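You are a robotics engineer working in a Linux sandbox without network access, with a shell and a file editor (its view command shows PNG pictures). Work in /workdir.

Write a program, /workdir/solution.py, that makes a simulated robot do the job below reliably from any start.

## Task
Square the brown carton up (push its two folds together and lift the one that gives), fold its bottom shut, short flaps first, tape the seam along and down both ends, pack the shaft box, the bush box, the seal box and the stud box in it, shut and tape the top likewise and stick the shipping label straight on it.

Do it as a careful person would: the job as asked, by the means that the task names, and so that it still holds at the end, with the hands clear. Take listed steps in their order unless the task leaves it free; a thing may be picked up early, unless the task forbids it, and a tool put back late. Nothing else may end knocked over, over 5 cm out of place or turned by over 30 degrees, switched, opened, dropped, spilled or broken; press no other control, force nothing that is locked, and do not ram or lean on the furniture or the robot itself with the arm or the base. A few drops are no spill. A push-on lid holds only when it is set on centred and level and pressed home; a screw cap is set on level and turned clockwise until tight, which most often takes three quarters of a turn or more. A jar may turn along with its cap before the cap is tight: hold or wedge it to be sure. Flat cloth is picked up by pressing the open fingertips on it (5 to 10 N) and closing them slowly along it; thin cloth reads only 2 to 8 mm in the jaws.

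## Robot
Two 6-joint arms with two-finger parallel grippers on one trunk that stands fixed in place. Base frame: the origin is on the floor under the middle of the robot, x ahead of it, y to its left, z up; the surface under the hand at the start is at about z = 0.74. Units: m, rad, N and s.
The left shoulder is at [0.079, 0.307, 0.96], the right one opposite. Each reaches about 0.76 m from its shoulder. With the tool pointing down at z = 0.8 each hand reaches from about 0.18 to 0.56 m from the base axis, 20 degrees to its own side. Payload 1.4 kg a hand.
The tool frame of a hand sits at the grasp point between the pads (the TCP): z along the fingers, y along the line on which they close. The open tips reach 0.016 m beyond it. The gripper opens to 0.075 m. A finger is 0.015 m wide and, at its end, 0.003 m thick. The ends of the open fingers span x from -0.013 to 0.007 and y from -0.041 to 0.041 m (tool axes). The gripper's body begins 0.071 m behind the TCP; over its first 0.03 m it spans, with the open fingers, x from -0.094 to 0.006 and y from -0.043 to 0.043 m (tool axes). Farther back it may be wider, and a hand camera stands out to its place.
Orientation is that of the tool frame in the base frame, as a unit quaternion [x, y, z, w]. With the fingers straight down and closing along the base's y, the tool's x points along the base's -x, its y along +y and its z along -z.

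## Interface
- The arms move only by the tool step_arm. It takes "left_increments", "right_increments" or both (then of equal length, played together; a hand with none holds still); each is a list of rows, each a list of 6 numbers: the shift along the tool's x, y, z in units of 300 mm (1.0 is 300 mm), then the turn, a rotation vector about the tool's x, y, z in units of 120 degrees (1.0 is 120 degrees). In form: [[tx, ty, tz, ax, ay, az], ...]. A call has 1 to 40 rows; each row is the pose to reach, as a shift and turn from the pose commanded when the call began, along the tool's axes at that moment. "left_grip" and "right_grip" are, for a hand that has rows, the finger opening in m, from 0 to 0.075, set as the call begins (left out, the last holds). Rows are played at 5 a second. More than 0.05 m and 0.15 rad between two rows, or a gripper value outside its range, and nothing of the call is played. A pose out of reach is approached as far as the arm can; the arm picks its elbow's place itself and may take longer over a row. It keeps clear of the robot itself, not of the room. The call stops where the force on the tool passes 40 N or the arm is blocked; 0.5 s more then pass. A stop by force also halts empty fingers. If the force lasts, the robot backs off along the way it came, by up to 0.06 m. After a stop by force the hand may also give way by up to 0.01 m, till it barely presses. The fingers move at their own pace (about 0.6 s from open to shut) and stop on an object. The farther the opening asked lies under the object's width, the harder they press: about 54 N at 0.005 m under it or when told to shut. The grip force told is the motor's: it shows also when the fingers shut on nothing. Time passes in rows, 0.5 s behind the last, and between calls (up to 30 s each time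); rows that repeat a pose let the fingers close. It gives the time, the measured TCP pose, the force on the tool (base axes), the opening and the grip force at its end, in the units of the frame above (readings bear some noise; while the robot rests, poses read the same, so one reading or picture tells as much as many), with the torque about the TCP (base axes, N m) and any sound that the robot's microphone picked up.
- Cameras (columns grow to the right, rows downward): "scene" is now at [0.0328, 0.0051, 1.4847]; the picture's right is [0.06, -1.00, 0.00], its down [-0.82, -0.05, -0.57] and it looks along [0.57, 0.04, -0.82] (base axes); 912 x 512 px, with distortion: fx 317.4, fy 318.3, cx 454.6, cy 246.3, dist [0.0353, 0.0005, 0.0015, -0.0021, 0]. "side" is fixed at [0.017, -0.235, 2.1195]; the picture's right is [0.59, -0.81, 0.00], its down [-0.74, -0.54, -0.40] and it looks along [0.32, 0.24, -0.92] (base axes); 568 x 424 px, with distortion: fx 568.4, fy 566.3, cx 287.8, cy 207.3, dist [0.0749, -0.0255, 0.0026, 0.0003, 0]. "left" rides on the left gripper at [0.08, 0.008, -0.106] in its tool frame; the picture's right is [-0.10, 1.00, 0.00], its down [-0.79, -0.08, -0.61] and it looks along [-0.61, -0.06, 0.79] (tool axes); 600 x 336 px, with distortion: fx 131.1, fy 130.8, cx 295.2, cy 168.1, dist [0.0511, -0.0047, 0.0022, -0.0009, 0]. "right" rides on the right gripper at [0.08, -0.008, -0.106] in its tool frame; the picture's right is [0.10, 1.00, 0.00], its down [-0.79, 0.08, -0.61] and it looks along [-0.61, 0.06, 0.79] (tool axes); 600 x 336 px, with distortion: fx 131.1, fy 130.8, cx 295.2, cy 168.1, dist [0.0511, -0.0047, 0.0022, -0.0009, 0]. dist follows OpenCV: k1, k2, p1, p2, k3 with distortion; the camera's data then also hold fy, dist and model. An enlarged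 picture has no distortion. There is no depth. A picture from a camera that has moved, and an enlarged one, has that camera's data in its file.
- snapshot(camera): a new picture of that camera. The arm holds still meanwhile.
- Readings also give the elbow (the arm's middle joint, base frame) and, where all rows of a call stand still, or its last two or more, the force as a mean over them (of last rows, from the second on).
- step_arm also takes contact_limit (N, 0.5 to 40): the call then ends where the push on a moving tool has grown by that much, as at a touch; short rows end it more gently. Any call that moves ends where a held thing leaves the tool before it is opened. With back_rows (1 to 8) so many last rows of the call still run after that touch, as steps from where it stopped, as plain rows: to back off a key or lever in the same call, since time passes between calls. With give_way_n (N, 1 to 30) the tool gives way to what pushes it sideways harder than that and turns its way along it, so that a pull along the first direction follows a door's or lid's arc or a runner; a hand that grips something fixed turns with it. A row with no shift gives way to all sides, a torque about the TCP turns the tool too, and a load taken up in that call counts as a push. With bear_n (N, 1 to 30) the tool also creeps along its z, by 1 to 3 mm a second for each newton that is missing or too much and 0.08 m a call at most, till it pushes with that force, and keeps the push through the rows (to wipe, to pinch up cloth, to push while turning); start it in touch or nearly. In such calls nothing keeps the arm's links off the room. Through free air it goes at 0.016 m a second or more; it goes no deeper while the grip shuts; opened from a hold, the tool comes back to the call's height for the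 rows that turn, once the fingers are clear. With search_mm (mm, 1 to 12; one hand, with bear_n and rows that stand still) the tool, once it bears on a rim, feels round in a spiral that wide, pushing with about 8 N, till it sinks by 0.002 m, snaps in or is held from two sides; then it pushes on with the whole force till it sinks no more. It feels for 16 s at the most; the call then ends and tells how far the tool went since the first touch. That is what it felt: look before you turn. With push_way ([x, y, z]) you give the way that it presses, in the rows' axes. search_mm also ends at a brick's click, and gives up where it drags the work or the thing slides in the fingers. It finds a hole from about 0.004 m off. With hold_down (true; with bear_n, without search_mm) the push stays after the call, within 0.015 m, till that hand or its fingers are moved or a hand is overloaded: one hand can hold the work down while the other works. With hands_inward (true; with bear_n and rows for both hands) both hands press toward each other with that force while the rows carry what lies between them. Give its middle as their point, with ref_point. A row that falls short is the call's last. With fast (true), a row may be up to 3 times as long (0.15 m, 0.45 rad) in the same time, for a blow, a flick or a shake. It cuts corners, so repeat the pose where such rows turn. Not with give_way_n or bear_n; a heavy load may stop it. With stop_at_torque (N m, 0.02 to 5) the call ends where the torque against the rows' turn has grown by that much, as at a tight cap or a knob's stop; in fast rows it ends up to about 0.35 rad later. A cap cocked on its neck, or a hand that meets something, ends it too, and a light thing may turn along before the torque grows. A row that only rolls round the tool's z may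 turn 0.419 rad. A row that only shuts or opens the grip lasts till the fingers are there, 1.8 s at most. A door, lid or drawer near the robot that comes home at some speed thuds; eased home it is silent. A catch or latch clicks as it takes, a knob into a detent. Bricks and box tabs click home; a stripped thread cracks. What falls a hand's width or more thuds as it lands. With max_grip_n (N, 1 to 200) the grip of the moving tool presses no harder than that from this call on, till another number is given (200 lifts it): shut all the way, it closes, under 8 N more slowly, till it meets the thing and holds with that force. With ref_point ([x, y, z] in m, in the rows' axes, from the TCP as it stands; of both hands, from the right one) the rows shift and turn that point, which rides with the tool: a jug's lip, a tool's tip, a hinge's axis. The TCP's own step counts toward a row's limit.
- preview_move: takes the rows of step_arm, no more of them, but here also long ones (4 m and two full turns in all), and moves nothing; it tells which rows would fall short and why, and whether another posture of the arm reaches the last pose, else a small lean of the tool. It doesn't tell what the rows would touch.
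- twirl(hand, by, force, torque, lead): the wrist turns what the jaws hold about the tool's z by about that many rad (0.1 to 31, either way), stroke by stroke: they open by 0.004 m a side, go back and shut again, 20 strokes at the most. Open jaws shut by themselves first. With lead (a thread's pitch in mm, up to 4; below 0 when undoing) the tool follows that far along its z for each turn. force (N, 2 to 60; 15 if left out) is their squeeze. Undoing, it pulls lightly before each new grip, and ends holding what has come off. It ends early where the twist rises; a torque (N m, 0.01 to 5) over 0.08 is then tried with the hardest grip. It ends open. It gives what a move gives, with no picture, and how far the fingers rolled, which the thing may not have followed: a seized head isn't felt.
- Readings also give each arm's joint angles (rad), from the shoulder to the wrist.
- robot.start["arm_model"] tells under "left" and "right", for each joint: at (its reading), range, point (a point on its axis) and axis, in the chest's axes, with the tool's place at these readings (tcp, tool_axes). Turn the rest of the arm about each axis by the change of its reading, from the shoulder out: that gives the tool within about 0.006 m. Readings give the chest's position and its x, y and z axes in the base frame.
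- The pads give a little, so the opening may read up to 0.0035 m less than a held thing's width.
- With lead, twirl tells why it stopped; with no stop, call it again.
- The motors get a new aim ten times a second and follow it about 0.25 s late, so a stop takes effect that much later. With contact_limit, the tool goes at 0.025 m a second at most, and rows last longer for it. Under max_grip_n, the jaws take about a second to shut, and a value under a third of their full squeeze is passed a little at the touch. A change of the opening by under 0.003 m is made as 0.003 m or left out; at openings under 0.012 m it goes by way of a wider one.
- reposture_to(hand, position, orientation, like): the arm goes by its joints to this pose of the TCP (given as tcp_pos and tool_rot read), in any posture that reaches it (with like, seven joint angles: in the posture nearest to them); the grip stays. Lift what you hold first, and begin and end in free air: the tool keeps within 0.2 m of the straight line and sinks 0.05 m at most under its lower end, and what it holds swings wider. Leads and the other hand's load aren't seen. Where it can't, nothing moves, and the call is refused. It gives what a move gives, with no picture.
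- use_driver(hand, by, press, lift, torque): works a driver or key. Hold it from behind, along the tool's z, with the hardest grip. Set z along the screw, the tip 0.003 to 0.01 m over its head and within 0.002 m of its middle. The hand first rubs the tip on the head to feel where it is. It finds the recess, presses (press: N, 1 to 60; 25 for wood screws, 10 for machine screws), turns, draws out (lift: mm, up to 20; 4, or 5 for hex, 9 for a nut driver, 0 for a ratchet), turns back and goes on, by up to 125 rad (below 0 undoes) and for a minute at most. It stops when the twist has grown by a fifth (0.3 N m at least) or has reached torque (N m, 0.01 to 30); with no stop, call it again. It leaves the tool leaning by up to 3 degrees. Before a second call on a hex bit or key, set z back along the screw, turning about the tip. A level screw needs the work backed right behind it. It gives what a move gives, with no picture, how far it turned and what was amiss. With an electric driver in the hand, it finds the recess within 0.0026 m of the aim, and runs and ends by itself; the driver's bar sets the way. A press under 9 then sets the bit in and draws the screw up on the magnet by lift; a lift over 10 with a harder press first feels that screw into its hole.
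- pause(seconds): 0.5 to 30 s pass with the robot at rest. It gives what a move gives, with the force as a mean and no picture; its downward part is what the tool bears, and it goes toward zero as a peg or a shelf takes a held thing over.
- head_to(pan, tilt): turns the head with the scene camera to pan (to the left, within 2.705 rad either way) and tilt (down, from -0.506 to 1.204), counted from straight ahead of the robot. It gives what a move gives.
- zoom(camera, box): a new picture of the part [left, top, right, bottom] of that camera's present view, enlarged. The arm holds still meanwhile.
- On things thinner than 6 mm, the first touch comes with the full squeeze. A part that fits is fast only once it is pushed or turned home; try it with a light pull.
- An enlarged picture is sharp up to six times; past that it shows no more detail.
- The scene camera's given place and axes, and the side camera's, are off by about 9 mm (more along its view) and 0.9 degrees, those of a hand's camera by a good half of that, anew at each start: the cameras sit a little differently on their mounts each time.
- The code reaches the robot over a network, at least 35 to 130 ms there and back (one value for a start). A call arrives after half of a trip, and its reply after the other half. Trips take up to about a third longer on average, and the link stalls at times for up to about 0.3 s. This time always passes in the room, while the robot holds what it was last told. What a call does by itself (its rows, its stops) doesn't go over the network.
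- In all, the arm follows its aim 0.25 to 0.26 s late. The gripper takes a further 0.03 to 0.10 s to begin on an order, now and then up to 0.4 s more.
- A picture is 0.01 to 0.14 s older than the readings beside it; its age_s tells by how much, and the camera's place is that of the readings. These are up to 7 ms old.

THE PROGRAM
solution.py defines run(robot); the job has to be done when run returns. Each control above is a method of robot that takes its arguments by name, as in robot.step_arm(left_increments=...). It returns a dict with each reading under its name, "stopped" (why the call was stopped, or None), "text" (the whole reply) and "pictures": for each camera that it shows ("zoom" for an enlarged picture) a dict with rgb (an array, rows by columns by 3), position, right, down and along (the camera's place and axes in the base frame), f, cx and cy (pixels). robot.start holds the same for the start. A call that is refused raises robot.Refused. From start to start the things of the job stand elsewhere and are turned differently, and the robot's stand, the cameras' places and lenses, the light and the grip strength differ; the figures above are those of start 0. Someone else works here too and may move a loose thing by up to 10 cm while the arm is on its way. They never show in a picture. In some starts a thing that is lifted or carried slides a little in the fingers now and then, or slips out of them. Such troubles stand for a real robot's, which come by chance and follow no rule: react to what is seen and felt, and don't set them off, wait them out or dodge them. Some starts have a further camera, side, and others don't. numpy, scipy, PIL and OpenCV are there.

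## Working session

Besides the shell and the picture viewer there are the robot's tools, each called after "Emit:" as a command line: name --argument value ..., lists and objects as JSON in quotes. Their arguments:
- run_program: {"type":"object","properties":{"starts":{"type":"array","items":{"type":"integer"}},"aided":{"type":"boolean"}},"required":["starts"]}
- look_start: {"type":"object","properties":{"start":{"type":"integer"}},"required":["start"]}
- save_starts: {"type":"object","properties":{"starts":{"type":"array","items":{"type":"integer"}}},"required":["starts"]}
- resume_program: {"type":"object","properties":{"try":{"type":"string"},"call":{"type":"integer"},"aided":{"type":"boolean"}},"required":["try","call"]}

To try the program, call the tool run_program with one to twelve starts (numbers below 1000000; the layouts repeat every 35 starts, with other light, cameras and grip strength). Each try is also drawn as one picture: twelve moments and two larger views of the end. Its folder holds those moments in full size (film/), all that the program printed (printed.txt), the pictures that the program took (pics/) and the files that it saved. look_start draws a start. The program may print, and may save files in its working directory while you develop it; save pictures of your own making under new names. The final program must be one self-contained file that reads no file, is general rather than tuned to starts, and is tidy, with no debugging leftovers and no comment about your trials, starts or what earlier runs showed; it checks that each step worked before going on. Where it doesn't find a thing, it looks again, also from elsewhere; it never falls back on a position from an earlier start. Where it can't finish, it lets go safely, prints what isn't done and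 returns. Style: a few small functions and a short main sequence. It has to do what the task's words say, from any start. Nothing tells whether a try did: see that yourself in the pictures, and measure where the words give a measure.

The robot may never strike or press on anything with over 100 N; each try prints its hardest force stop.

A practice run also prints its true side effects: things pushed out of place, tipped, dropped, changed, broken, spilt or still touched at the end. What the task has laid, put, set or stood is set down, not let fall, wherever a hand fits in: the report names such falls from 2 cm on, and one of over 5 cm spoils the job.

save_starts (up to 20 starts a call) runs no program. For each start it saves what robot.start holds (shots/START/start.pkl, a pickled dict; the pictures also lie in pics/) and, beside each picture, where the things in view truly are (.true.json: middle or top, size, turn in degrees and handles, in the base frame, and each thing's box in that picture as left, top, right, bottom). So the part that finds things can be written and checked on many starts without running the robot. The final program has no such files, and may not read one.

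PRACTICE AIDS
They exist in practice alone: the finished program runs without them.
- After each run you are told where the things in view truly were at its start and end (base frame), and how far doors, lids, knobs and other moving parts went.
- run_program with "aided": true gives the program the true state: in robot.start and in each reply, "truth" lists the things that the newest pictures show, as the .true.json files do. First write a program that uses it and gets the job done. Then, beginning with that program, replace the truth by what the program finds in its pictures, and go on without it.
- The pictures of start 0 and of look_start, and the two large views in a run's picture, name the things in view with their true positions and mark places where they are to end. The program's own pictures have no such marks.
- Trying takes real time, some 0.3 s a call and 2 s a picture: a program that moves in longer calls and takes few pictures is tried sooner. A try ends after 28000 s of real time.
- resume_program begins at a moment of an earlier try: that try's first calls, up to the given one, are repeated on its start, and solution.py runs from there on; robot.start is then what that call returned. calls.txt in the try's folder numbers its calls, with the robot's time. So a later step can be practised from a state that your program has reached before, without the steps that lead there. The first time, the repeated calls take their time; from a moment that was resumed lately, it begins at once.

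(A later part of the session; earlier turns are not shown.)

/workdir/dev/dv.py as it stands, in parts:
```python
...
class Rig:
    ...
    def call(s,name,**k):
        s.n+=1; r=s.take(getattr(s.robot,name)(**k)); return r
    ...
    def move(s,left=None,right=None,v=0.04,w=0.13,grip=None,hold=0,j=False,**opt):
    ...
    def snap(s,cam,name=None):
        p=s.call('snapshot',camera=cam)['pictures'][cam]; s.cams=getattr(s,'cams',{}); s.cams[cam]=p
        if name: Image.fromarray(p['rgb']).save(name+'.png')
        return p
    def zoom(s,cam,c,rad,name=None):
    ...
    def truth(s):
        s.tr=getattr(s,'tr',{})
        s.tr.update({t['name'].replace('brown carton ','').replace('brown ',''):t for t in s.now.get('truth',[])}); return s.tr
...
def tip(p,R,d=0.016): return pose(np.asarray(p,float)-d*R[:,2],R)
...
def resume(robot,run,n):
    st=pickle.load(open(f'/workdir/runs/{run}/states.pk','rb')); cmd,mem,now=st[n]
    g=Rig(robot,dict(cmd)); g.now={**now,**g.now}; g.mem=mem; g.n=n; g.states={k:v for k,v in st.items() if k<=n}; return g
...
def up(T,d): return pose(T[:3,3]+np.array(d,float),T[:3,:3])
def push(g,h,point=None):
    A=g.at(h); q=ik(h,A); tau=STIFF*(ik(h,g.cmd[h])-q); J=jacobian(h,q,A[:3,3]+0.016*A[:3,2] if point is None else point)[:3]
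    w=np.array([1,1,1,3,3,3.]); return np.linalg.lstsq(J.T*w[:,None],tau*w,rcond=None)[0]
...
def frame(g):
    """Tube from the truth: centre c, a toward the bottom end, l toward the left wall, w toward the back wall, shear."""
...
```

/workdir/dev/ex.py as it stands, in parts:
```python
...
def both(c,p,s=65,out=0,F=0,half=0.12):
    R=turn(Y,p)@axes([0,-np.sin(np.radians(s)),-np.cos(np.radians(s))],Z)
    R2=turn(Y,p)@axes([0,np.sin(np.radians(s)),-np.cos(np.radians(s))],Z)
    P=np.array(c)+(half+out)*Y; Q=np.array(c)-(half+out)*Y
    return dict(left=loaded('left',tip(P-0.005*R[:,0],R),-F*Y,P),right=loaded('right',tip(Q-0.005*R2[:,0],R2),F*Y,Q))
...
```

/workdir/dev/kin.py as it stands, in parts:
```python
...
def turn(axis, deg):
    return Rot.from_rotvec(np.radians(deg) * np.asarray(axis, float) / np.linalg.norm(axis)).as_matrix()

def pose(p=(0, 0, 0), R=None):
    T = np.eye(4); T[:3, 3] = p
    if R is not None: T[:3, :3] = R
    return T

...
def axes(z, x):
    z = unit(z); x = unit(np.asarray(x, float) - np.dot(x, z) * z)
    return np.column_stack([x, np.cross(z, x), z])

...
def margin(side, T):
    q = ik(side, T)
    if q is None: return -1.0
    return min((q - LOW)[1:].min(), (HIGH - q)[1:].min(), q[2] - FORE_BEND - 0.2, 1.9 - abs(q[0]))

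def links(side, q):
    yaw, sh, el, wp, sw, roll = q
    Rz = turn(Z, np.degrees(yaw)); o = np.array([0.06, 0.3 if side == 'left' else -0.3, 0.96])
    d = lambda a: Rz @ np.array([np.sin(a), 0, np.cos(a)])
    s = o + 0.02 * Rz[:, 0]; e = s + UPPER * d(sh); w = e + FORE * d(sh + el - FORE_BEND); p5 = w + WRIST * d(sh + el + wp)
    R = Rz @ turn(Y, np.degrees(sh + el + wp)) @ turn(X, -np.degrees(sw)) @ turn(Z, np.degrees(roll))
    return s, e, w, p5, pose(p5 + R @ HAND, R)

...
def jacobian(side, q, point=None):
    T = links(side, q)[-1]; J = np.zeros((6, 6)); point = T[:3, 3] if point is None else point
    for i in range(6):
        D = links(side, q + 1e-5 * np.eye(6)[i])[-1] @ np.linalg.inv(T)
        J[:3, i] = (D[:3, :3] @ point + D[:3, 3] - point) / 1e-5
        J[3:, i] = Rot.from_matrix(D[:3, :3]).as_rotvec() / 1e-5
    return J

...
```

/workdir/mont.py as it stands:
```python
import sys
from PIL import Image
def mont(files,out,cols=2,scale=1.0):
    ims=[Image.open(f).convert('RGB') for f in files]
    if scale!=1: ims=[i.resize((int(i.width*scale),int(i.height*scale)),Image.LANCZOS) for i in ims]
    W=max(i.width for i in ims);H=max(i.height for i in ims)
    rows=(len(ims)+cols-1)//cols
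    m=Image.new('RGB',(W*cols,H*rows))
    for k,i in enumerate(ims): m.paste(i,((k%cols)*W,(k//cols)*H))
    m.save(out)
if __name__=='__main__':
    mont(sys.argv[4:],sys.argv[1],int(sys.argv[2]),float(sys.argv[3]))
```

Emit:
resume_program --try "022_start31" --call 60 --aided true

```text
start 31: the program ran to its end; ended at 207 s after 18 calls; force stops 0; side effects: spares carton right is still touched; spares carton left is still touched; picture: runs/038_start31/film.png
truly, at the start (base frame, m): brown carton middle [0.357, 0.168, 0.742], turned -90.0 degrees; shaft box middle [0.648, 0.315, 0.765], turned 13.0 degrees; brown carton inside top [0.313, 0.167, 0.828], turned -90.0 degrees; bush box middle [0.5, 0.406, 0.757], turned 10.0 degrees; seal box middle [0.57, 0.203, 0.753], turned 54.0 degrees; stud box middle [0.367, 0.39, 0.754], turned -4.0 degrees; shipping label middle [0.3, -0.462, 0.815], turned -118.0 degrees; brown carton back bottom flap middle [0.265, -0.003, 0.752], turned to 0.0 degrees (shut 90.0, open 0.0); brown carton back wall middle [0.359, -0.002, 0.752], turned to 178.0 degrees (shut 90.0, open 0.0); brown carton left bottom flap middle [0.267, 0.202, 0.749], turned to 0.0 degrees (shut 90.0, open 0.0); brown carton left wall middle [0.357, 0.203, 0.749], turned to 2.0 degrees (shut 90.0, open 0.0); brown carton back top flap middle [0.452, -0.001, 0.752], turned to 0.0 degrees (shut 90.0, open 0.0); brown carton front bottom flap middle [0.264, 0.167, 0.742], turned to 0.0 degrees (shut 90.0, open 0.0); brown carton left top flap middle [0.447, 0.204, 0.749], turned to 0.0 degrees (shut 90.0, open 0.0); brown carton front top flap middle [0.451, 0.168, 0.742], turned to 0.0 degrees (shut 90.0, open 0.0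); red tape gun middle [0.48, -0.273, 0.769], turned 5.0 degrees
truly, at the end (base frame, m): brown carton middle [0.313, 0.025, 0.922], turned -86.0 degrees; shaft box middle [0.648, 0.315, 0.765], turned 13.0 degrees; brown carton inside top [0.402, 0.03, 0.961], turned -86.0 degrees; bush box middle [0.5, 0.406, 0.757], turned 10.0 degrees; seal box middle [0.57, 0.203, 0.753], turned 54.0 degrees; stud box middle [0.366, 0.389, 0.754], turned -4.0 degrees; shipping label middle [0.3, -0.462, 0.815], turned -118.0 degrees; brown carton right wall middle [0.408, -0.098, 0.914], turned to 84.8 degrees (shut 90.0, open 0.0); brown carton left wall middle [0.391, 0.145, 0.919], turned to 84.8 degrees (shut 90.0, open 0.0); brown carton left top flap middle [0.386, 0.146, 0.83], turned to 0.3 degrees (shut 90.0, open 0.0); brown carton right top flap middle [0.403, -0.096, 0.824], turned to -0.0 degrees (shut 90.0, open 0.0); brown carton right bottom flap middle [0.413, -0.1, 1.004], turned to -0.0 degrees (shut 90.0, open 0.0); brown carton left bottom flap middle [0.396, 0.144, 1.009], turned to 0.0 degrees (shut 90.0, open 0.0); brown carton back wall middle [0.486, 0.022, 0.912], turned to 95.2 degrees (shut 90.0, open 0.0); brown carton back top flap middle [0.481, 0.024, 0.818], turned to 0.3 degrees (shut 90.0, open 0.0); brown carton back bottom flap middle [0.491, 0.021, 1.006], turned to 0.2 degrees (shut 90.0, open 0.0)
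truly, parts that move: brown carton back bottom flap turns from 90 (shut) to 0 (open) degrees: 0 at the start, 0 to 0.2 on the way, 0.2 at the end; brown carton back wall turns from 90 (shut) to 0 (open) degrees: 178 at the start, 88.1 to 178 on the way, 95.2 at the end; brown carton left bottom flap turns from 90 (shut) to 0 (open) degrees: 0 at the start, 0 to 0 on the way, 0 at the end; brown carton left wall turns from 90 (shut) to 0 (open) degrees: 2 at the start, 2 to 91.9 on the way, 84.8 at the end; brown carton back top flap turns from 90 (shut) to 0 (open) degrees: 0 at the start, 0 to 0.3 on the way, 0.3 at the end; brown carton front bottom flap turns from 90 (shut) to 0 (open) degrees: 0 at the start, 0 to 0 on the way, 0 at the end; brown carton left top flap turns from 90 (shut) to 0 (open) degrees: 0 at the start, 0 to 0.3 on the way, 0.3 at the end; brown carton front top flap turns from 90 (shut) to 0 (open) degrees: 0 at the start, 0 to 0.8 on the way, 0.8 at the end
  MARGIN right 1 2 -0.04 [ 0.3581 -0.1082  0.8325] [ 0.065   1.0062  2.4056 -1.5725  1.2994  1.6537]
  STOP 64  ['row 1 (row 1: joint 5 at its end (1 is at the shoulder); short by 0.008 m and 0.0 rad)']
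  MARGIN right 2 3 -0.04 [ 0.3552 -0.1015  0.8325] [ 0.0872  1.0056  2.4043 -1.5731  1.2934  1.6537]
sq  l(-6,3) r(0,4) t0 s90
over  l(-7,5) r(-1,5) t1 s89
```

```bash
cd /workdir && cut -c1-170 runs/038_start31/o.txt
```

```text
-60  l(-8,4) r(0,3) t10 s90 L(400,161,913) d(3,8,0) r(-0,-1,1) F(1,5,-3) o75 R(401,-111,909) d(4,-8,-5) r(-0,0,-1) F(-1,-7,2) o75
-50  l(-8,3) r(-0,1) t20 s89 L(399,160,915) d(2,8,2) r(-0,-1,1) F(-2,3,0) o75 R(401,-111,909) d(4,-8,-4) r(-0,0,-2) F(0,-5,-4) o75
-40  l(-7,3) r(0,-1) t30 s89 L(401,161,916) d(4,8,4) r(0,-1,1) F(-3,4,-1) o75 R(401,-111,909) d(4,-8,-5) r(-0,0,-2) F(3,-3,-5) o75
-30  l(-6,2) r(-1,-1) t41 s88 L(399,160,914) d(3,7,2) r(0,-2,1) F(-2,4,1) o75 R(402,-111,908) d(5,-8,-5) r(-0,0,-2) F(3,-3,-5) o75
-20  l(-6,2) r(-2,-3) t50 s87 L(399,160,915) d(3,7,2) r(0,-2,1) F(-2,4,0) o75 R(402,-110,908) d(5,-8,-5) r(-1,0,-2) F(1,-6,-1) o75
-10  l(-8,-0) r(-2,-4) t61 s86 L(399,160,914) d(3,7,2) r(0,-2,1) F(0,6,1) o75 R(402,-111,909) d(6,-8,-4) r(-1,-0,-2) F(0,-5,-2) o75
0  l(-7,1) r(-5,-6) t71 s86 L(397,160,914) d(2,7,1) r(1,-2,1) F(-2,4,-0) o75 R(400,-111,910) d(4,-8,-3) r(-0,0,-2) F(0,-4,-4) o75
10  l(-8,1) r(-6,-7) t82 s85 L(396,160,915) d(2,7,2) r(0,-1,0) F(-0,4,-1) o75 R(400,-111,911) d(4,-8,-2) r(-0,-1,-2) F(-3,-3,-1) o75
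20  l(-8,2) r(-6,-7) t93 s85 L(396,160,914) d(1,6,1) r(0,-2,1) F(-1,6,-1) o75 R(400,-111,911) d(6,-8,-2) r(-0,-0,-1) F(-2,-5,2) o75
```

```bash
cd /workdir
cat >> dev/ex.py <<'EOF'
def flaps(g):
    g.snap('scene'); return ' '.join(f"{''.join(w[0] for w in t['name'].split()[2:])}={t['now']:.0f}" for t in sorted(g.now['truth'],key=lambda t:t['name']) if 'now' in t)
def side(h,s,p=0):
    """Leaning out by s, camera outward."""
    k=1 if h=='left' else -1; s=np.radians(s)
    return turn(Y,p)@axes([0,-k*np.sin(s),-np.cos(s)],[0,k*np.cos(s),-np.sin(s)])
EOF
python3 - <<'EOF'
import sys; sys.path.insert(0,'dev')
from ex import *
for x in (0.36,0.40):
 for s,p in ((45,0),(45,-20),(45,-35),(30,-20),(60,-35)):
  print(x,s,p,[[round(float(margin(h,tip([x,0.025+k*y,z],side(h,s,p)))),2) for y,z in ((0.15,0.99),(0.06,0.93),(0.07,0.88))] for h,k in (('left',1),('right',-1))])
print(ik('left',tip([0.4,0.175,0.99],side('left',45,-20))))
EOF
```

```text
0.36 45 0 [[0.29, 0.8, 0.81], [0.46, 0.87, 0.86]]
0.36 45 -20 [[0.63, 0.78, 0.64], [0.85, 0.85, 0.71]]
0.36 45 -35 [[0.63, 0.55, 0.41], [0.72, 0.63, 0.49]]
0.36 30 -20 [[0.66, 0.93, 0.77], [0.74, 1.04, 0.88]]
0.36 60 -35 [[0.4, 0.47, 0.35], [0.6, 0.51, 0.4]]
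0.4 45 0 [[0.26, 0.74, 0.8], [0.4, 0.83, 0.84]]
0.4 45 -20 [[0.61, 0.93, 0.79], [0.81, 0.99, 0.86]]
0.4 45 -35 [[0.61, 0.68, 0.55], [0.78, 0.75, 0.63]]
0.4 30 -20 [[0.67, 1.0, 0.91], [0.73, 1.03, 1.01]]
0.4 60 -35 [[0.42, 0.61, 0.51], [0.58, 0.65, 0.55]]
[-0.0948 -0.0615  1.936   0.8334 -0.7492  1.449 ]
```

```bash
cd /workdir && cat > solution.py <<'EOF'
import sys; sys.path.insert(0,'/workdir/dev')
from ex import *
def run(robot):
    g=resume(robot,'038_start31',78); F=6; S=78; c=np.array([0.40,0.025,0.875])
    g.move(**both(c,17,s=S,F=F),v=0.01); g.move(**both(c,17,s=S,out=0.005),v=0.005); g.move(**both(c,17,s=S,out=0.04),v=0.02)
    print('stood',flaps(g),frame(g)); g.zoom('scene',c,0.3,'a')
    c=frame(g)['c']; zh=c[2]+0.047
    def P(h,th,r=0.062,out=0):
        k=1 if h=='left' else -1; t=np.radians(th)
        return tip([c[0],c[1]+k*(0.124-r*np.sin(t)+out),zh+r*np.cos(t)],side(h,45 if th<100 else 35,0))
    b=lambda *a,**k: {h:P(h,*a,**k) for h in ('left','right')}
    arc=lambda ts: {h:[P(h,t) for t in ts] for h in ('left','right')}
    g.move(**b(0,out=0.05),j=True,grip={'left':0,'right':0}); print('SAVE',g.n,flaps(g))
    for top,hold in ((90,0),(115,0),(135,0),(135,20)):
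        g.move(**arc(range(0,top+1,5)),v=0.02); s=flaps(g)
        if hold: g.call('pause',seconds=hold); g.zoom('scene',c,0.3,'b')
        g.move(**arc(range(top,-1,-15)),v=0.03); g.move(**b(0,out=0.03)); print(top,hold,s,'->',flaps(g),frame(g)['c'])
    g.call('pause',seconds=20); print(flaps(g))
    g.end()
EOF
```

```text
(no output)
```

Emit:
resume_program --try "038_start31" --call 78 --aided true

```text
start 31: the program ran to its end; ended at 298 s after 31 calls; force stops 0; side effects: none; picture: runs/039_start31/film.png
truly, at the start (base frame, m): brown carton middle [0.357, 0.168, 0.742], turned -90.0 degrees; shaft box middle [0.648, 0.315, 0.765], turned 13.0 degrees; brown carton inside top [0.313, 0.167, 0.828], turned -90.0 degrees; bush box middle [0.5, 0.406, 0.757], turned 10.0 degrees; seal box middle [0.57, 0.203, 0.753], turned 54.0 degrees; stud box middle [0.367, 0.39, 0.754], turned -4.0 degrees; shipping label middle [0.3, -0.462, 0.815], turned -118.0 degrees; brown carton back bottom flap middle [0.265, -0.003, 0.752], turned to 0.0 degrees (shut 90.0, open 0.0); brown carton back wall middle [0.359, -0.002, 0.752], turned to 178.0 degrees (shut 90.0, open 0.0); brown carton left bottom flap middle [0.267, 0.202, 0.749], turned to 0.0 degrees (shut 90.0, open 0.0); brown carton left wall middle [0.357, 0.203, 0.749], turned to 2.0 degrees (shut 90.0, open 0.0); brown carton back top flap middle [0.452, -0.001, 0.752], turned to 0.0 degrees (shut 90.0, open 0.0); brown carton front bottom flap middle [0.264, 0.167, 0.742], turned to 0.0 degrees (shut 90.0, open 0.0); brown carton left top flap middle [0.447, 0.204, 0.749], turned to 0.0 degrees (shut 90.0, open 0.0); brown carton front top flap middle [0.451, 0.168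, 0.742], turned to 0.0 degrees (shut 90.0, open 0.0); red tape gun middle [0.48, -0.273, 0.769], turned 5.0 degrees
truly, at the end (base frame, m): brown carton middle [0.312, 0.024, 0.876], turned -86.0 degrees; shaft box middle [0.648, 0.315, 0.765], turned 13.0 degrees; brown carton inside top [0.399, 0.03, 0.921], turned -86.0 degrees; bush box middle [0.5, 0.406, 0.757], turned 10.0 degrees; seal box middle [0.57, 0.203, 0.753], turned 54.0 degrees; stud box middle [0.366, 0.389, 0.754], turned -4.0 degrees; shipping label middle [0.3, -0.462, 0.815], turned -118.0 degrees; brown carton left bottom flap middle [0.392, 0.106, 0.934], turned to 75.1 degrees (shut 90.0, open 0.0); brown carton right bottom flap middle [0.405, -0.053, 0.931], turned to 79.5 degrees (shut 90.0, open 0.0); brown carton right wall middle [0.407, -0.095, 0.876], turned to 87.7 degrees (shut 90.0, open 0.0); brown carton left wall middle [0.391, 0.148, 0.876], turned to 87.7 degrees (shut 90.0, open 0.0); brown carton back bottom flap middle [0.487, 0.029, 0.97], turned to -1.5 degrees (shut 90.0, open 0.0); brown carton front bottom flap middle [0.311, 0.024, 0.97], turned to -1.5 degrees (shut 90.0, open 0.0); brown carton right top flap middle [0.406, -0.095, 0.787], turned to -0.0 degrees (shut 90.0, open 0.0); brown carton left top flap middle [0.391, 0.148, 0.787], turned to 0.3 degrees (shut 90.0, open 0.0); brown carton back wall middle [0.486, 0.029, 0.876], turned to 92.3 degrees (shut 90.0, open 0.0)
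truly, parts that move: brown carton back bottom flap turns from 90 (shut) to 0 (open) degrees: 0 at the start, -4.5 to 0.2 on the way, -1.5 at the end; brown carton back wall turns from 90 (shut) to 0 (open) degrees: 178 at the start, 88.1 to 178 on the way, 92.3 at the end; brown carton left bottom flap turns from 90 (shut) to 0 (open) degrees: 0 at the start, 0 to 124.3 on the way, 75.1 at the end; brown carton left wall turns from 90 (shut) to 0 (open) degrees: 2 at the start, 2 to 91.9 on the way, 87.7 at the end; brown carton back top flap turns from 90 (shut) to 0 (open) degrees: 0 at the start, 0 to 0.6 on the way, 0.6 at the end; brown carton front bottom flap turns from 90 (shut) to 0 (open) degrees: 0 at the start, -4.3 to 0 on the way, -1.5 at the end; brown carton left top flap turns from 90 (shut) to 0 (open) degrees: 0 at the start, 0 to 0.3 on the way, 0.3 at the end; brown carton front top flap turns from 90 (shut) to 0 (open) degrees: 0 at the start, 0 to 0.8 on the way, 0.8 at the end
stood bbf=0 bw=95 lbf=0 ltf=0 lw=85 rbf=-0 rtf=-0 rw=85 {'c': array([0.3988, 0.024 , 0.876 ]), 'a': array([0., 0., 1.]), 'l': array([-0.0545,  0.9985,  0.    ]), 'w': array([ 0.9996, -0.0275,  0.    ]), 's': np.float64(85.3)}
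SAVE 84 bbf=0 bw=95 fbf=0 lbf=0 ltf=0 lw=85 rbf=-0 rtf=-0 rw=85
90 0 bbf=-4 bw=94 fbf=-4 lbf=66 ltf=0 lw=86 rbf=67 rtf=-0 rw=86 -> bbf=-2 bw=94 fbf=-2 lbf=32 ltf=0 lw=86 rbf=33 rtf=-0 rw=86 [0.3943 0.0248 0.876 ]
115 0 bbf=-2 bw=92 fbf=-2 lbf=104 ltf=0 lw=88 rbf=107 rtf=-0 rw=88 -> bbf=-2 bw=92 fbf=-2 lbf=53 ltf=0 lw=88 rbf=55 rtf=-0 rw=88 [0.3966 0.0262 0.876 ]
135 0 bbf=-2 bw=92 fbf=-2 lbf=122 ltf=0 lw=88 rbf=128 rtf=-0 rw=88 -> bbf=-2 bw=92 fbf=-2 lbf=64 ltf=0 lw=88 rbf=67 rtf=-0 rw=88 [0.3973 0.026  0.876 ]
135 20 bbf=-2 bw=92 fbf=-2 lbf=123 ltf=0 lw=88 rbf=130 rtf=-0 rw=88 -> bbf=-2 bw=92 fbf=-2 lbf=75 ltf=0 lw=88 rbf=80 rtf=-0 rw=88 [0.399  0.0273 0.876 ]
bbf=-2 bw=92 fbf=-2 lbf=75 ltf=0 lw=88 rbf=80 rtf=-0 rw=88
```

```bash
cd /workdir && python3 mont.py v/a.png 2 0.75 runs/039_start31/a.png runs/039_start31/b.png
```

```text
(no output)
```

View /workdir/v/a.png

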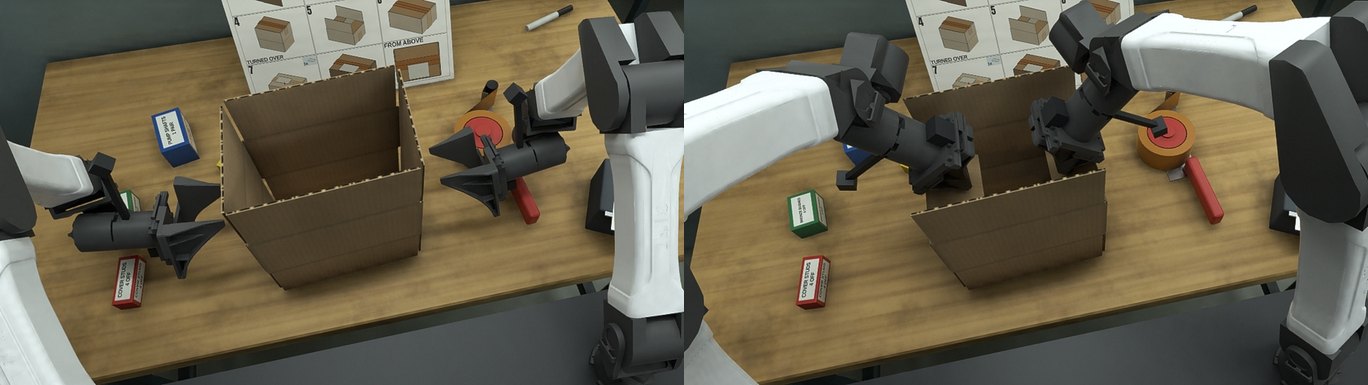

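```bash
cd /workdir && cat > solution.py <<'EOF'
import sys; sys.path.insert(0,'/workdir/dev')
from ex import *
def run(robot):
    g=resume(robot,'039_start31',109); g.snap('scene')
    f=frame(g); c=f['c']; zh=c[2]+0.0505; Rz=turn(Z,3)
    def P(h,th,r=0.062,out=0,dz=0):
        k=1 if h=='left' else -1; t=np.radians(th)
        return tip(np.r_[c[:2],0]+Rz@[k*(0.091-r*np.sin(t)+out),k*0.03,zh+r*np.cos(t)+dz],Rz@side(h,np.interp(th,[0,70,110],[45,45,25]),0))
    b=lambda *a,**k: {h:P(h,*a,**k) for h in ('left','right')}
    arc=lambda ts: {h:[P(h,t) for t in ts] for h in ('left','right')}
    g.move(left=up(g.cmd['left'],[0,0,0.045]),right=up(g.cmd['right'],[0,0,0.045]))
    g.move(**b(0,out=0.03,dz=0.04)); g.move(**b(0,out=0.03)); print('SAVE',g.n,flaps(g))
    for a0,a1 in ((0,30),(30,60),(60,90),(90,115),(115,135),(135,150)):
        g.move(**arc(range(a0,a1+1,5)),v=0.02); print(a1,flaps(g),push(g,'left').round(1),push(g,'right').round(1),frame(g)['c'])
    g.zoom('scene',c,0.3,'a')
    for hold in (0,30,90,180):
        for i in range(hold//30): g.call('pause',seconds=30)
        s=flaps(g); g.move(**arc(range(150,29,-15)),v=0.03); print(hold,s,'->',flaps(g))
        if hold<180: g.move(**arc(range(30,151,10)),v=0.03)
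    g.move(left=up(g.cmd['left'],[0,0.12,0.03]),right=up(g.cmd['right'],[0,-0.12,0.03]))
    g.call('pause',seconds=30); print(flaps(g)); g.zoom('scene',c,0.3,'b')
    g.end()
EOF
```

```text
(no output)
```

Emit:
resume_program --try "039_start31" --call 109 --aided true

```text
start 31: the program ran to its end; ended at 300 s after 3 calls; force stops 0; side effects: none; picture: runs/040_start31/film.png
truly, at the start (base frame, m): brown carton middle [0.357, 0.168, 0.742], turned -90.0 degrees; shaft box middle [0.648, 0.315, 0.765], turned 13.0 degrees; brown carton inside top [0.313, 0.167, 0.828], turned -90.0 degrees; bush box middle [0.5, 0.406, 0.757], turned 10.0 degrees; seal box middle [0.57, 0.203, 0.753], turned 54.0 degrees; stud box middle [0.367, 0.39, 0.754], turned -4.0 degrees; shipping label middle [0.3, -0.462, 0.815], turned -118.0 degrees; brown carton back bottom flap middle [0.265, -0.003, 0.752], turned to 0.0 degrees (shut 90.0, open 0.0); brown carton back wall middle [0.359, -0.002, 0.752], turned to 178.0 degrees (shut 90.0, open 0.0); brown carton left bottom flap middle [0.267, 0.202, 0.749], turned to 0.0 degrees (shut 90.0, open 0.0); brown carton left wall middle [0.357, 0.203, 0.749], turned to 2.0 degrees (shut 90.0, open 0.0); brown carton back top flap middle [0.452, -0.001, 0.752], turned to 0.0 degrees (shut 90.0, open 0.0); brown carton front bottom flap middle [0.264, 0.167, 0.742], turned to 0.0 degrees (shut 90.0, open 0.0); brown carton left top flap middle [0.447, 0.204, 0.749], turned to 0.0 degrees (shut 90.0, open 0.0); brown carton front top flap middle [0.451, 0.168, 0.742], turned to 0.0 degrees (shut 90.0, open 0.0); red tape gun middle [0.48, -0.273, 0.769], turned 5.0 degrees
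truly, at the end (base frame, m): brown carton middle [0.312, 0.024, 0.876], turned -86.0 degrees; shaft box middle [0.648, 0.315, 0.765], turned 13.0 degrees; brown carton inside top [0.399, 0.03, 0.921], turned -86.0 degrees; bush box middle [0.5, 0.406, 0.757], turned 10.0 degrees; seal box middle [0.57, 0.203, 0.753], turned 54.0 degrees; stud box middle [0.366, 0.389, 0.754], turned -4.0 degrees; shipping label middle [0.3, -0.462, 0.815], turned -118.0 degrees; brown carton front bottom flap middle [0.311, 0.024, 0.97], turned to -1.5 degrees (shut 90.0, open 0.0); brown carton back bottom flap middle [0.487, 0.029, 0.97], turned to -1.5 degrees (shut 90.0, open 0.0); brown carton right bottom flap middle [0.405, -0.053, 0.931], turned to 79.5 degrees (shut 90.0, open 0.0); brown carton left bottom flap middle [0.392, 0.106, 0.934], turned to 75.1 degrees (shut 90.0, open 0.0); brown carton back wall middle [0.486, 0.029, 0.876], turned to 92.3 degrees (shut 90.0, open 0.0); brown carton right wall middle [0.407, -0.095, 0.876], turned to 87.7 degrees (shut 90.0, open 0.0); brown carton left wall middle [0.391, 0.148, 0.876], turned to 87.7 degrees (shut 90.0, open 0.0); brown carton front top flap middle [0.312, 0.024, 0.783], turned to 0.2 degrees (shut 90.0, open 0.0); brown carton back top flap middle [0.484, 0.029, 0.783], turned to 2.1 degrees (shut 90.0, open 0.0)
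truly, parts that move: brown carton back bottom flap turns from 90 (shut) to 0 (open) degrees: 0 at the start, -4.5 to 0.2 on the way, -1.5 at the end; brown carton back wall turns from 90 (shut) to 0 (open) degrees: 178 at the start, 92.2 to 178 on the way, 92.3 at the end; brown carton left bottom flap turns from 90 (shut) to 0 (open) degrees: 0 at the start, 0 to 124.3 on the way, 75.1 at the end; brown carton left wall turns from 90 (shut) to 0 (open) degrees: 2 at the start, 2 to 87.8 on the way, 87.7 at the end; brown carton back top flap turns from 90 (shut) to 0 (open) degrees: 0 at the start, 0 to 2.1 on the way, 2.1 at the end; brown carton front bottom flap turns from 90 (shut) to 0 (open) degrees: 0 at the start, -4.3 to 0 on the way, -1.5 at the end; brown carton left top flap turns from 90 (shut) to 0 (open) degrees: 0 at the start, 0 to 0.3 on the way, 0.3 at the end; brown carton front top flap turns from 90 (shut) to 0 (open) degrees: 0 at the start, 0 to 0.2 on the way, 0.2 at the end
  MARGIN left 4 5 -1.0 [0.5177 0.0749 1.0398] None
  STOP 112  ['row 5 (row 5: joint 4 at its end (1 is at the shoulder); short by 0.012 m and 0.0 rad)']
```

```bash
cd /workdir && python3 mont.py v/a.png 2 0.75 runs/040_start31/a.png runs/040_start31/b.png
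```

```text
Traceback (most recent call last):
  File "/workdir/mont.py", line 12, in <module>
    mont(sys.argv[4:],sys.argv[1],int(sys.argv[2]),float(sys.argv[3]))
    ~~~~^^^^^^^^^^^^^^^^^^^^^^^^^^^^^^^^^^^^^^^^^^^^^^^^^^^^^^^^^^^^^^
  File "/workdir/mont.py", line 4, in mont
    ims=[Image.open(f).convert('RGB') for f in files]
         ~~~~~~~~~~^^^
FileNotFoundError: [Errno 2] No such file or directory: 'runs/040_start31/a.png'
```

View /workdir/v/a.png

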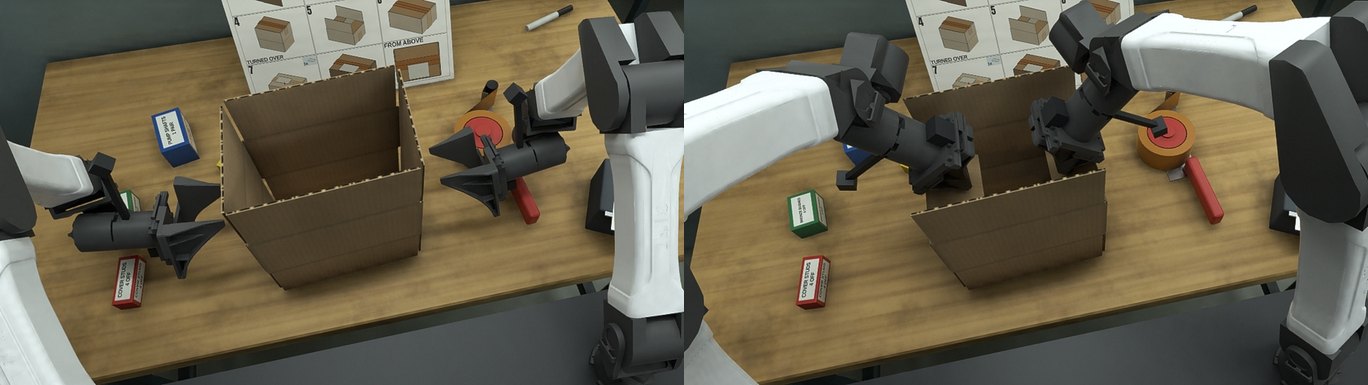

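```bash
cd /workdir && sed -i 's/np.interp(th,\[0,70,110\],\[45,45,25\])/np.interp(th,[0,70,110],[65,45,25])/' solution.py && python3 - <<'EOF'
import sys; sys.path.insert(0,'dev')
from ex import *
for s in (45,55,65,75):
  print(s,[[round(float(margin(h,tip([x,0.025+k*0.03,z],side(h,s,0)))),2) for z in (1.03,0.99)] for h,k,x in (('left',1,0.52),('right',-1,0.28))])
EOF
```

```text
45 [[-1.0, 0.03], [0.68, 0.84]]
55 [[0.0, 0.35], [0.83, 0.83]]
65 [[0.4, 0.45], [0.69, 0.69]]
75 [[0.28, 0.28], [0.55, 0.55]]
```

Emit:
resume_program --try "039_start31" --call 109 --aided true

```text
start 31: the program ran to its end; ended at 672 s after 47 calls; force stops 0; side effects: none; picture: runs/041_start31/film.png
truly, at the start (base frame, m): brown carton middle [0.357, 0.168, 0.742], turned -90.0 degrees; shaft box middle [0.648, 0.315, 0.765], turned 13.0 degrees; brown carton inside top [0.313, 0.167, 0.828], turned -90.0 degrees; bush box middle [0.5, 0.406, 0.757], turned 10.0 degrees; seal box middle [0.57, 0.203, 0.753], turned 54.0 degrees; stud box middle [0.367, 0.39, 0.754], turned -4.0 degrees; shipping label middle [0.3, -0.462, 0.815], turned -118.0 degrees; brown carton back bottom flap middle [0.265, -0.003, 0.752], turned to 0.0 degrees (shut 90.0, open 0.0); brown carton back wall middle [0.359, -0.002, 0.752], turned to 178.0 degrees (shut 90.0, open 0.0); brown carton left bottom flap middle [0.267, 0.202, 0.749], turned to 0.0 degrees (shut 90.0, open 0.0); brown carton left wall middle [0.357, 0.203, 0.749], turned to 2.0 degrees (shut 90.0, open 0.0); brown carton back top flap middle [0.452, -0.001, 0.752], turned to 0.0 degrees (shut 90.0, open 0.0); brown carton front bottom flap middle [0.264, 0.167, 0.742], turned to 0.0 degrees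 (shut 90.0, open 0.0); brown carton left top flap middle [0.447, 0.204, 0.749], turned to 0.0 degrees (shut 90.0, open 0.0); brown carton front top flap middle [0.451, 0.168, 0.742], turned to 0.0 degrees (shut 90.0, open 0.0); red tape gun middle [0.48, -0.273, 0.769], turned 5.0 degrees
truly, at the end (base frame, m): brown carton middle [0.361, -0.058, 0.876], turned -39.0 degrees; shaft box middle [0.648, 0.315, 0.765], turned 13.0 degrees; brown carton inside top [0.416, 0.009, 0.921], turned -39.0 degrees; bush box middle [0.5, 0.406, 0.757], turned 10.0 degrees; seal box middle [0.57, 0.203, 0.753], turned 54.0 degrees; stud box middle [0.366, 0.389, 0.754], turned -4.0 degrees; shipping label middle [0.3, -0.462, 0.815], turned -118.0 degrees; brown carton front bottom flap middle [0.368, -0.05, 0.969], turned to 13.5 degrees (shut 90.0, open 0.0); brown carton back bottom flap middle [0.465, 0.068, 0.969], turned to 14.3 degrees (shut 90.0, open 0.0); brown carton right bottom flap middle [0.478, -0.041, 0.93], turned to 80.4 degrees (shut 90.0, open 0.0); brown carton back wall middle [0.472, 0.076, 0.876], turned to 90.1 degrees (shut 90.0, open 0.0); brown carton left bottom flap middle [0.355, 0.06, 0.931], turned to 79.9 degrees (shut 90.0, open 0.0); brown carton left wall middle [0.322, 0.087, 0.876], turned to 89.9 degrees (shut 90.0, open 0.0); brown carton right wall middle [0.511, -0.068, 0.876], turned to 89.9 degrees (shut 90.0, open 0.0); brown carton front top flap middle [0.362, -0.057, 0.783], turned to 1.4 degrees (shut 90.0, open 0.0); brown carton back top flap middle [0.468, 0.072, 0.783], turned to 6.6 degrees (shut 90.0, open 0.0)
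truly, parts that move: brown carton back bottom flap turns from 90 (shut) to 0 (open) degrees: 0 at the start, -1.5 to 30.2 on the way, 14.3 at the end; brown carton back wall turns from 90 (shut) to 0 (open) degrees: 178 at the start, 89.2 to 178 on the way, 90.1 at the end; brown carton left bottom flap turns from 90 (shut) to 0 (open) degrees: 0 at the start, 0 to 84.9 on the way, 79.9 at the end; brown carton left wall turns from 90 (shut) to 0 (open) degrees: 2 at the start, 2 to 90.8 on the way, 89.9 at the end; brown carton back top flap turns from 90 (shut) to 0 (open) degrees: 0 at the start, 0 to 17.6 on the way, 6.6 at the end; brown carton front bottom flap turns from 90 (shut) to 0 (open) degrees: 0 at the start, -1.5 to 26.2 on the way, 13.5 at the end; brown carton left top flap turns from 90 (shut) to 0 (open) degrees: 0 at the start, 0 to 0.3 on the way, 0.3 at the end; brown carton front top flap turns from 90 (shut) to 0 (open) degrees: 0 at the start, -8.6 to 1.4 on the way, 1.4 at the end
SAVE 113 bbf=-2 btf=2 bw=92 fbf=-2 ftf=0 lbf=75 lw=88 rbf=80 rw=88
30 bbf=8 btf=1 bw=91 fbf=7 ftf=0 lbf=75 lw=89 rbf=79 rw=89 [-2.1 -1.9 -1.9] [ 2.2  2.3 -1.5] [0.4067 0.0235 0.876 ]
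60 bbf=10 btf=4 bw=90 fbf=10 ftf=-3 lbf=76 lw=90 rbf=79 rw=90 [-3.5 -4.9 -6.3] [ 5.1  6.1 -8.2] [0.4123 0.0266 0.876 ]
90 bbf=10 btf=13 bw=90 fbf=11 ftf=-9 lbf=76 lw=90 rbf=79 rw=90 [ -2.4  -8.5 -12.7] [  5.7   5.3 -12.8] [0.4233 0.0312 0.8753]
115 bbf=10 btf=18 bw=90 fbf=12 ftf=-3 lbf=77 lw=90 rbf=79 rw=90 [ -1.9  -8.7 -16.5] [  4.8   4.8 -16. ] [0.4332 0.0355 0.874 ]
135 bbf=10 btf=18 bw=90 fbf=12 ftf=-3 lbf=77 lw=90 rbf=80 rw=90 [ -1.1  -7.4 -17.2] [  4.5   6.7 -20.1] [0.4347 0.037  0.874 ]
150 bbf=12 btf=18 bw=90 fbf=10 ftf=-4 lbf=78 lw=90 rbf=80 rw=90 [ -1.8  -5.3 -15.5] [  4.3   8.  -22.4] [0.4352 0.0378 0.874 ]
0 bbf=12 btf=18 bw=90 fbf=10 ftf=-4 lbf=78 lw=90 rbf=80 rw=90 -> bbf=6 btf=6 bw=89 fbf=8 ftf=1 lbf=77 lw=91 rbf=79 rw=91
30 bbf=20 btf=18 bw=90 fbf=14 ftf=-3 lbf=83 lw=90 rbf=83 rw=90 -> bbf=12 btf=6 bw=90 fbf=10 ftf=1 lbf=81 lw=90 rbf=79 rw=90
90 bbf=30 btf=18 bw=90 fbf=15 ftf=-2 lbf=85 lw=90 rbf=86 rw=90 -> bbf=17 btf=7 bw=90 fbf=10 ftf=1 lbf=82 lw=90 rbf=81 rw=90
180 bbf=30 btf=17 bw=90 fbf=26 ftf=-4 lbf=85 lw=90 rbf=86 rw=90 -> bbf=20 btf=7 bw=90 fbf=14 ftf=1 lbf=84 lw=90 rbf=82 rw=90
bbf=14 btf=7 bw=90 fbf=14 ftf=1 lbf=80 lw=90 rbf=80 rw=90
```

```bash
cd /workdir && python3 mont.py v/a.png 2 0.75 runs/041_start31/a.png runs/041_start31/b.png
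```

```text
(no output)
```

View /workdir/v/a.png

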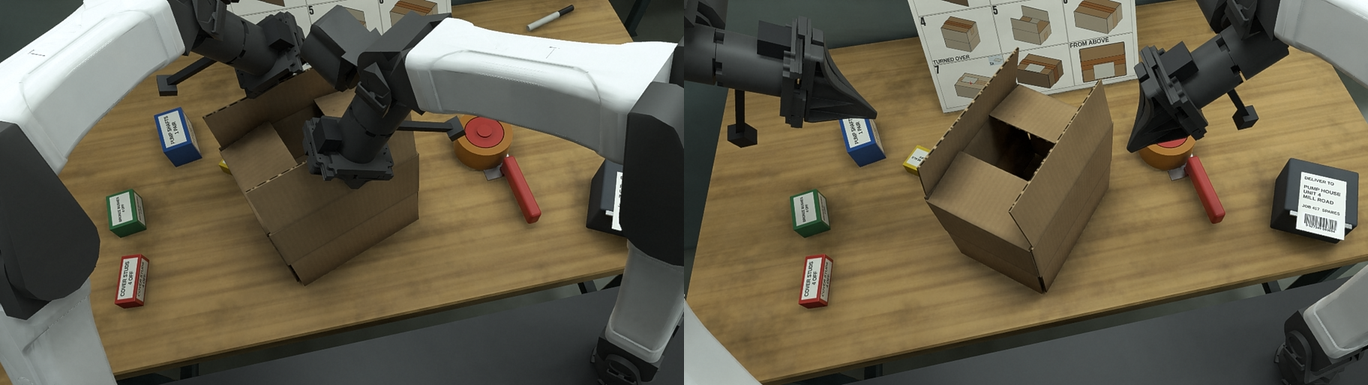

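```bash
cd /workdir && cat > solution.py <<'EOF'
import sys; sys.path.insert(0,'/workdir/dev')
from ex import *
def run(robot):
    g=resume(robot,'039_start31',109); g.snap('scene')
    c=frame(g)['c']; zh=c[2]+0.047; Rz=turn(Z,3)
    def P(h,th,r=0.066,out=0):
        k=1 if h=='left' else -1; t=np.radians(th)
        return tip(np.r_[c[:2],0]+Rz@[0,k*(0.122-r*np.sin(t)+out),zh+r*np.cos(t)],Rz@side(h,np.interp(th,[0,70,130],[45,45,15]),0))
    b=lambda *a,**k: {h:P(h,*a,**k) for h in ('left','right')}
    arc=lambda ts: {h:[P(h,t) for t in ts] for h in ('left','right')}
    def fl():
        g.snap('scene'); t=g.truth(); return t['left bottom flap']['now'],t['right bottom flap']['now']
    for a0,a1 in ((0,100),(100,120),(120,135),(135,145),(145,155)):
        g.move(**arc(range(a0,a1+1,5)),v=0.02); print(a1,fl(),push(g,'left').round(1),push(g,'right').round(1))
    g.zoom('scene',c,0.3,'a')
    for hold in (0,30,60,120):
        for i in range(hold//30): g.call('pause',seconds=30)
        s=fl(); g.move(**arc(range(155,59,-15)),v=0.03); print(hold,s,'->',fl(),g.n)
        if hold<120: g.move(**arc(range(65,156,10)),v=0.03)
    g.move(**b(0,out=0.03)); g.call('pause',seconds=30); print(flaps(g))
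    g.end()
EOF
```

```text
(no output)
```

Emit:
resume_program --try "039_start31" --call 109 --aided true

```text
start 31: the program ran to its end; ended at 574 s after 37 calls; force stops 0; side effects: none; picture: runs/042_start31/film.png
truly, at the start (base frame, m): brown carton middle [0.357, 0.168, 0.742], turned -90.0 degrees; shaft box middle [0.648, 0.315, 0.765], turned 13.0 degrees; brown carton inside top [0.313, 0.167, 0.828], turned -90.0 degrees; bush box middle [0.5, 0.406, 0.757], turned 10.0 degrees; seal box middle [0.57, 0.203, 0.753], turned 54.0 degrees; stud box middle [0.367, 0.39, 0.754], turned -4.0 degrees; shipping label middle [0.3, -0.462, 0.815], turned -118.0 degrees; brown carton back bottom flap middle [0.265, -0.003, 0.752], turned to 0.0 degrees (shut 90.0, open 0.0); brown carton back wall middle [0.359, -0.002, 0.752], turned to 178.0 degrees (shut 90.0, open 0.0); brown carton left bottom flap middle [0.267, 0.202, 0.749], turned to 0.0 degrees (shut 90.0, open 0.0); brown carton left wall middle [0.357, 0.203, 0.749], turned to 2.0 degrees (shut 90.0, open 0.0); brown carton back top flap middle [0.452, -0.001, 0.752], turned to 0.0 degrees (shut 90.0, open 0.0); brown carton front bottom flap middle [0.264, 0.167, 0.742], turned to 0.0 degrees (shut 90.0, open 0.0); brown carton left top flap middle [0.447, 0.204, 0.749], turned to 0.0 degrees (shut 90.0, open 0.0); brown carton front top flap middle [0.451, 0.168, 0.742], turned to 0.0 degrees (shut 90.0, open 0.0); red tape gun middle [0.48, -0.273, 0.769], turned 5.0 degrees
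truly, at the end (base frame, m): brown carton middle [0.312, 0.025, 0.876], turned -86.0 degrees; shaft box middle [0.648, 0.315, 0.765], turned 13.0 degrees; brown carton inside top [0.399, 0.03, 0.921], turned -86.0 degrees; bush box middle [0.5, 0.406, 0.757], turned 10.0 degrees; seal box middle [0.57, 0.203, 0.753], turned 54.0 degrees; stud box middle [0.366, 0.389, 0.754], turned -4.0 degrees; shipping label middle [0.3, -0.462, 0.815], turned -118.0 degrees; brown carton right bottom flap middle [0.406, -0.052, 0.919], turned to 96.0 degrees (shut 90.0, open 0.0); brown carton left bottom flap middle [0.392, 0.105, 0.921], turned to 93.0 degrees (shut 90.0, open 0.0); brown carton right wall middle [0.407, -0.095, 0.876], turned to 87.7 degrees (shut 90.0, open 0.0); brown carton left wall middle [0.391, 0.148, 0.876], turned to 87.7 degrees (shut 90.0, open 0.0); brown carton back bottom flap middle [0.487, 0.029, 0.97], turned to -1.4 degrees (shut 90.0, open 0.0); brown carton front bottom flap middle [0.311, 0.024, 0.97], turned to -1.4 degrees (shut 90.0, open 0.0); brown carton right top flap middle [0.407, -0.095, 0.787], turned to -0.0 degrees (shut 90.0, open 0.0); brown carton back wall middle [0.486, 0.029, 0.876], turned to 92.3 degrees (shut 90.0, open 0.0); brown carton left top flap middle [0.391, 0.148, 0.787], turned to 0.3 degrees (shut 90.0, open 0.0)
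truly, parts that move: brown carton back bottom flap turns from 90 (shut) to 0 (open) degrees: 0 at the start, -1.5 to 0 on the way, -1.4 at the end; brown carton back wall turns from 90 (shut) to 0 (open) degrees: 178 at the start, 92.2 to 178 on the way, 92.3 at the end; brown carton left bottom flap turns from 90 (shut) to 0 (open) degrees: 0 at the start, 0 to 152.2 on the way, 93 at the end; brown carton left wall turns from 90 (shut) to 0 (open) degrees: 2 at the start, 2 to 87.8 on the way, 87.7 at the end; brown carton back top flap turns from 90 (shut) to 0 (open) degrees: 0 at the start, 0 to 2.1 on the way, 1.9 at the end; brown carton front bottom flap turns from 90 (shut) to 0 (open) degrees: 0 at the start, -1.5 to 0 on the way, -1.4 at the end; brown carton left top flap turns from 90 (shut) to 0 (open) degrees: 0 at the start, 0 to 0.3 on the way, 0.3 at the end; brown carton front top flap turns from 90 (shut) to 0 (open) degrees: 0 at the start, 0 to 0 on the way, 0 at the end
100 (98.9, 105.5) [ 1.2 -0.7 -3.8] [ 0.3  0.5 -1.9]
120 (115.7, 120.9) [ 0.7  0.5 -4.3] [-0.1 -0.9 -2. ]
135 (128.9, 133.7) [ 0.5  1.  -4.8] [ 0.  -1.3 -2.4]
145 (138.2, 145.0) [ 0.3  1.7 -3.7] [-0.1 -2.1 -0.2]
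155 (150.0, 155.6) [ 0.2  2.2 -1.9] [-0.1 -2.2  0.6]
0 (150.0, 155.6) -> (84.7, 88.6) 124
30 (151.4, 156.3) -> (92.5, 95.6) 129
60 (152.1, 156.4) -> (92.9, 95.7) 135
120 (152.2, 156.9) -> (93.0, 96.0) 143
bbf=-1 bw=92 fbf=-1 lbf=93 ltf=0 lw=88 rbf=96 rtf=-0 rw=88
```

```bash
cd /workdir
cat >> dev/ex.py <<'EOF'
ROLLER=np.array([0.141,-0.050,0])
GRIP=pose([-0.05,-0.0168,-0.004],axes(-Z,X))       # reversed grip, in the gun's frame
def gun_at(roller,beta,d=Y):
    """Gun with its roller's middle at roller, travelling along d; beta: its axis from straight down toward d."""
    b=np.radians(beta); x=np.sin(b)*d-np.cos(b)*Z; y=-np.cos(b)*d-np.sin(b)*Z; R=np.column_stack([x,y,np.cross(x,y)])
    return pose(np.asarray(roller)-R@ROLLER,R)
def gun_cmd(h,roller,beta,force=(0,0,0),d=Y,G=None,weight=4.5):
    W=gun_at(roller,beta,d); T=W@(GRIP if G is None else G); q=ik(h,T)
    tau=jacobian(h,q,np.asarray(roller,float))[:3].T@np.asarray(force,float)+jacobian(h,q,(W@[0.03,0,0,1])[:3])[:3].T@(weight*Z)
    return links(h,q+tau/STIFF)[-1]
EOF
python3 - <<'EOF'
import sys; sys.path.insert(0,'dev')
from ex import *
for x in (0.36,0.40,0.44,0.5):
  for z in (0.766,0.86,0.943):
    print(x,z,[[round(float(margin('right',gun_at([x,y,z],b)@GRIP)),2) for y in (-0.25,-0.1,0.05)] for b in (30,0,-60)])
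print(ik('right',gun_at([0.42,-0.08,0.766],0)@GRIP))
EOF
```

```text
0.36 0.766 [[-0.39, -0.52, -0.1], [-0.1, 0.18, 0.36], [-0.22, 0.22, 0.22]]
0.36 0.86 [[0.12, 0.07, 0.36], [0.23, 0.39, 0.37], [0.28, 0.31, 0.22]]
0.36 0.943 [[0.41, 0.38, 0.56], [0.56, 0.65, 0.37], [0.49, 0.31, 0.22]]
0.4 0.766 [[-0.24, -0.3, -0.03], [0.04, 0.22, 0.39], [-0.15, 0.26, 0.28]]
0.4 0.86 [[0.21, 0.16, 0.45], [0.3, 0.47, 0.48], [0.31, 0.4, 0.28]]
0.4 0.943 [[0.47, 0.44, 0.66], [0.61, 0.75, 0.48], [0.61, 0.4, 0.28]]
0.44 0.766 [[-0.12, -0.16, 0.04], [0.18, 0.25, 0.44], [-0.06, 0.32, 0.35]]
0.44 0.86 [[0.33, 0.29, 0.52], [0.4, 0.57, 0.57], [0.35, 0.48, 0.35]]
0.44 0.943 [[0.56, 0.53, 0.75], [0.69, 0.83, 0.57], [0.71, 0.48, 0.26]]
0.5 0.766 [[0.03, 0.0, 0.16], [0.26, 0.33, 0.52], [0.08, 0.42, 0.03]]
0.5 0.86 [[0.52, 0.5, 0.56], [0.59, 0.76, 0.68], [0.42, 0.59, 0.04]]
0.5 0.943 [[0.74, 0.7, 0.9], [0.84, 0.99, 0.68], [0.76, 0.59, -1.0]]
[ 0.7573  0.1951  2.6597 -1.2841 -0.7573 -0.    ]
```

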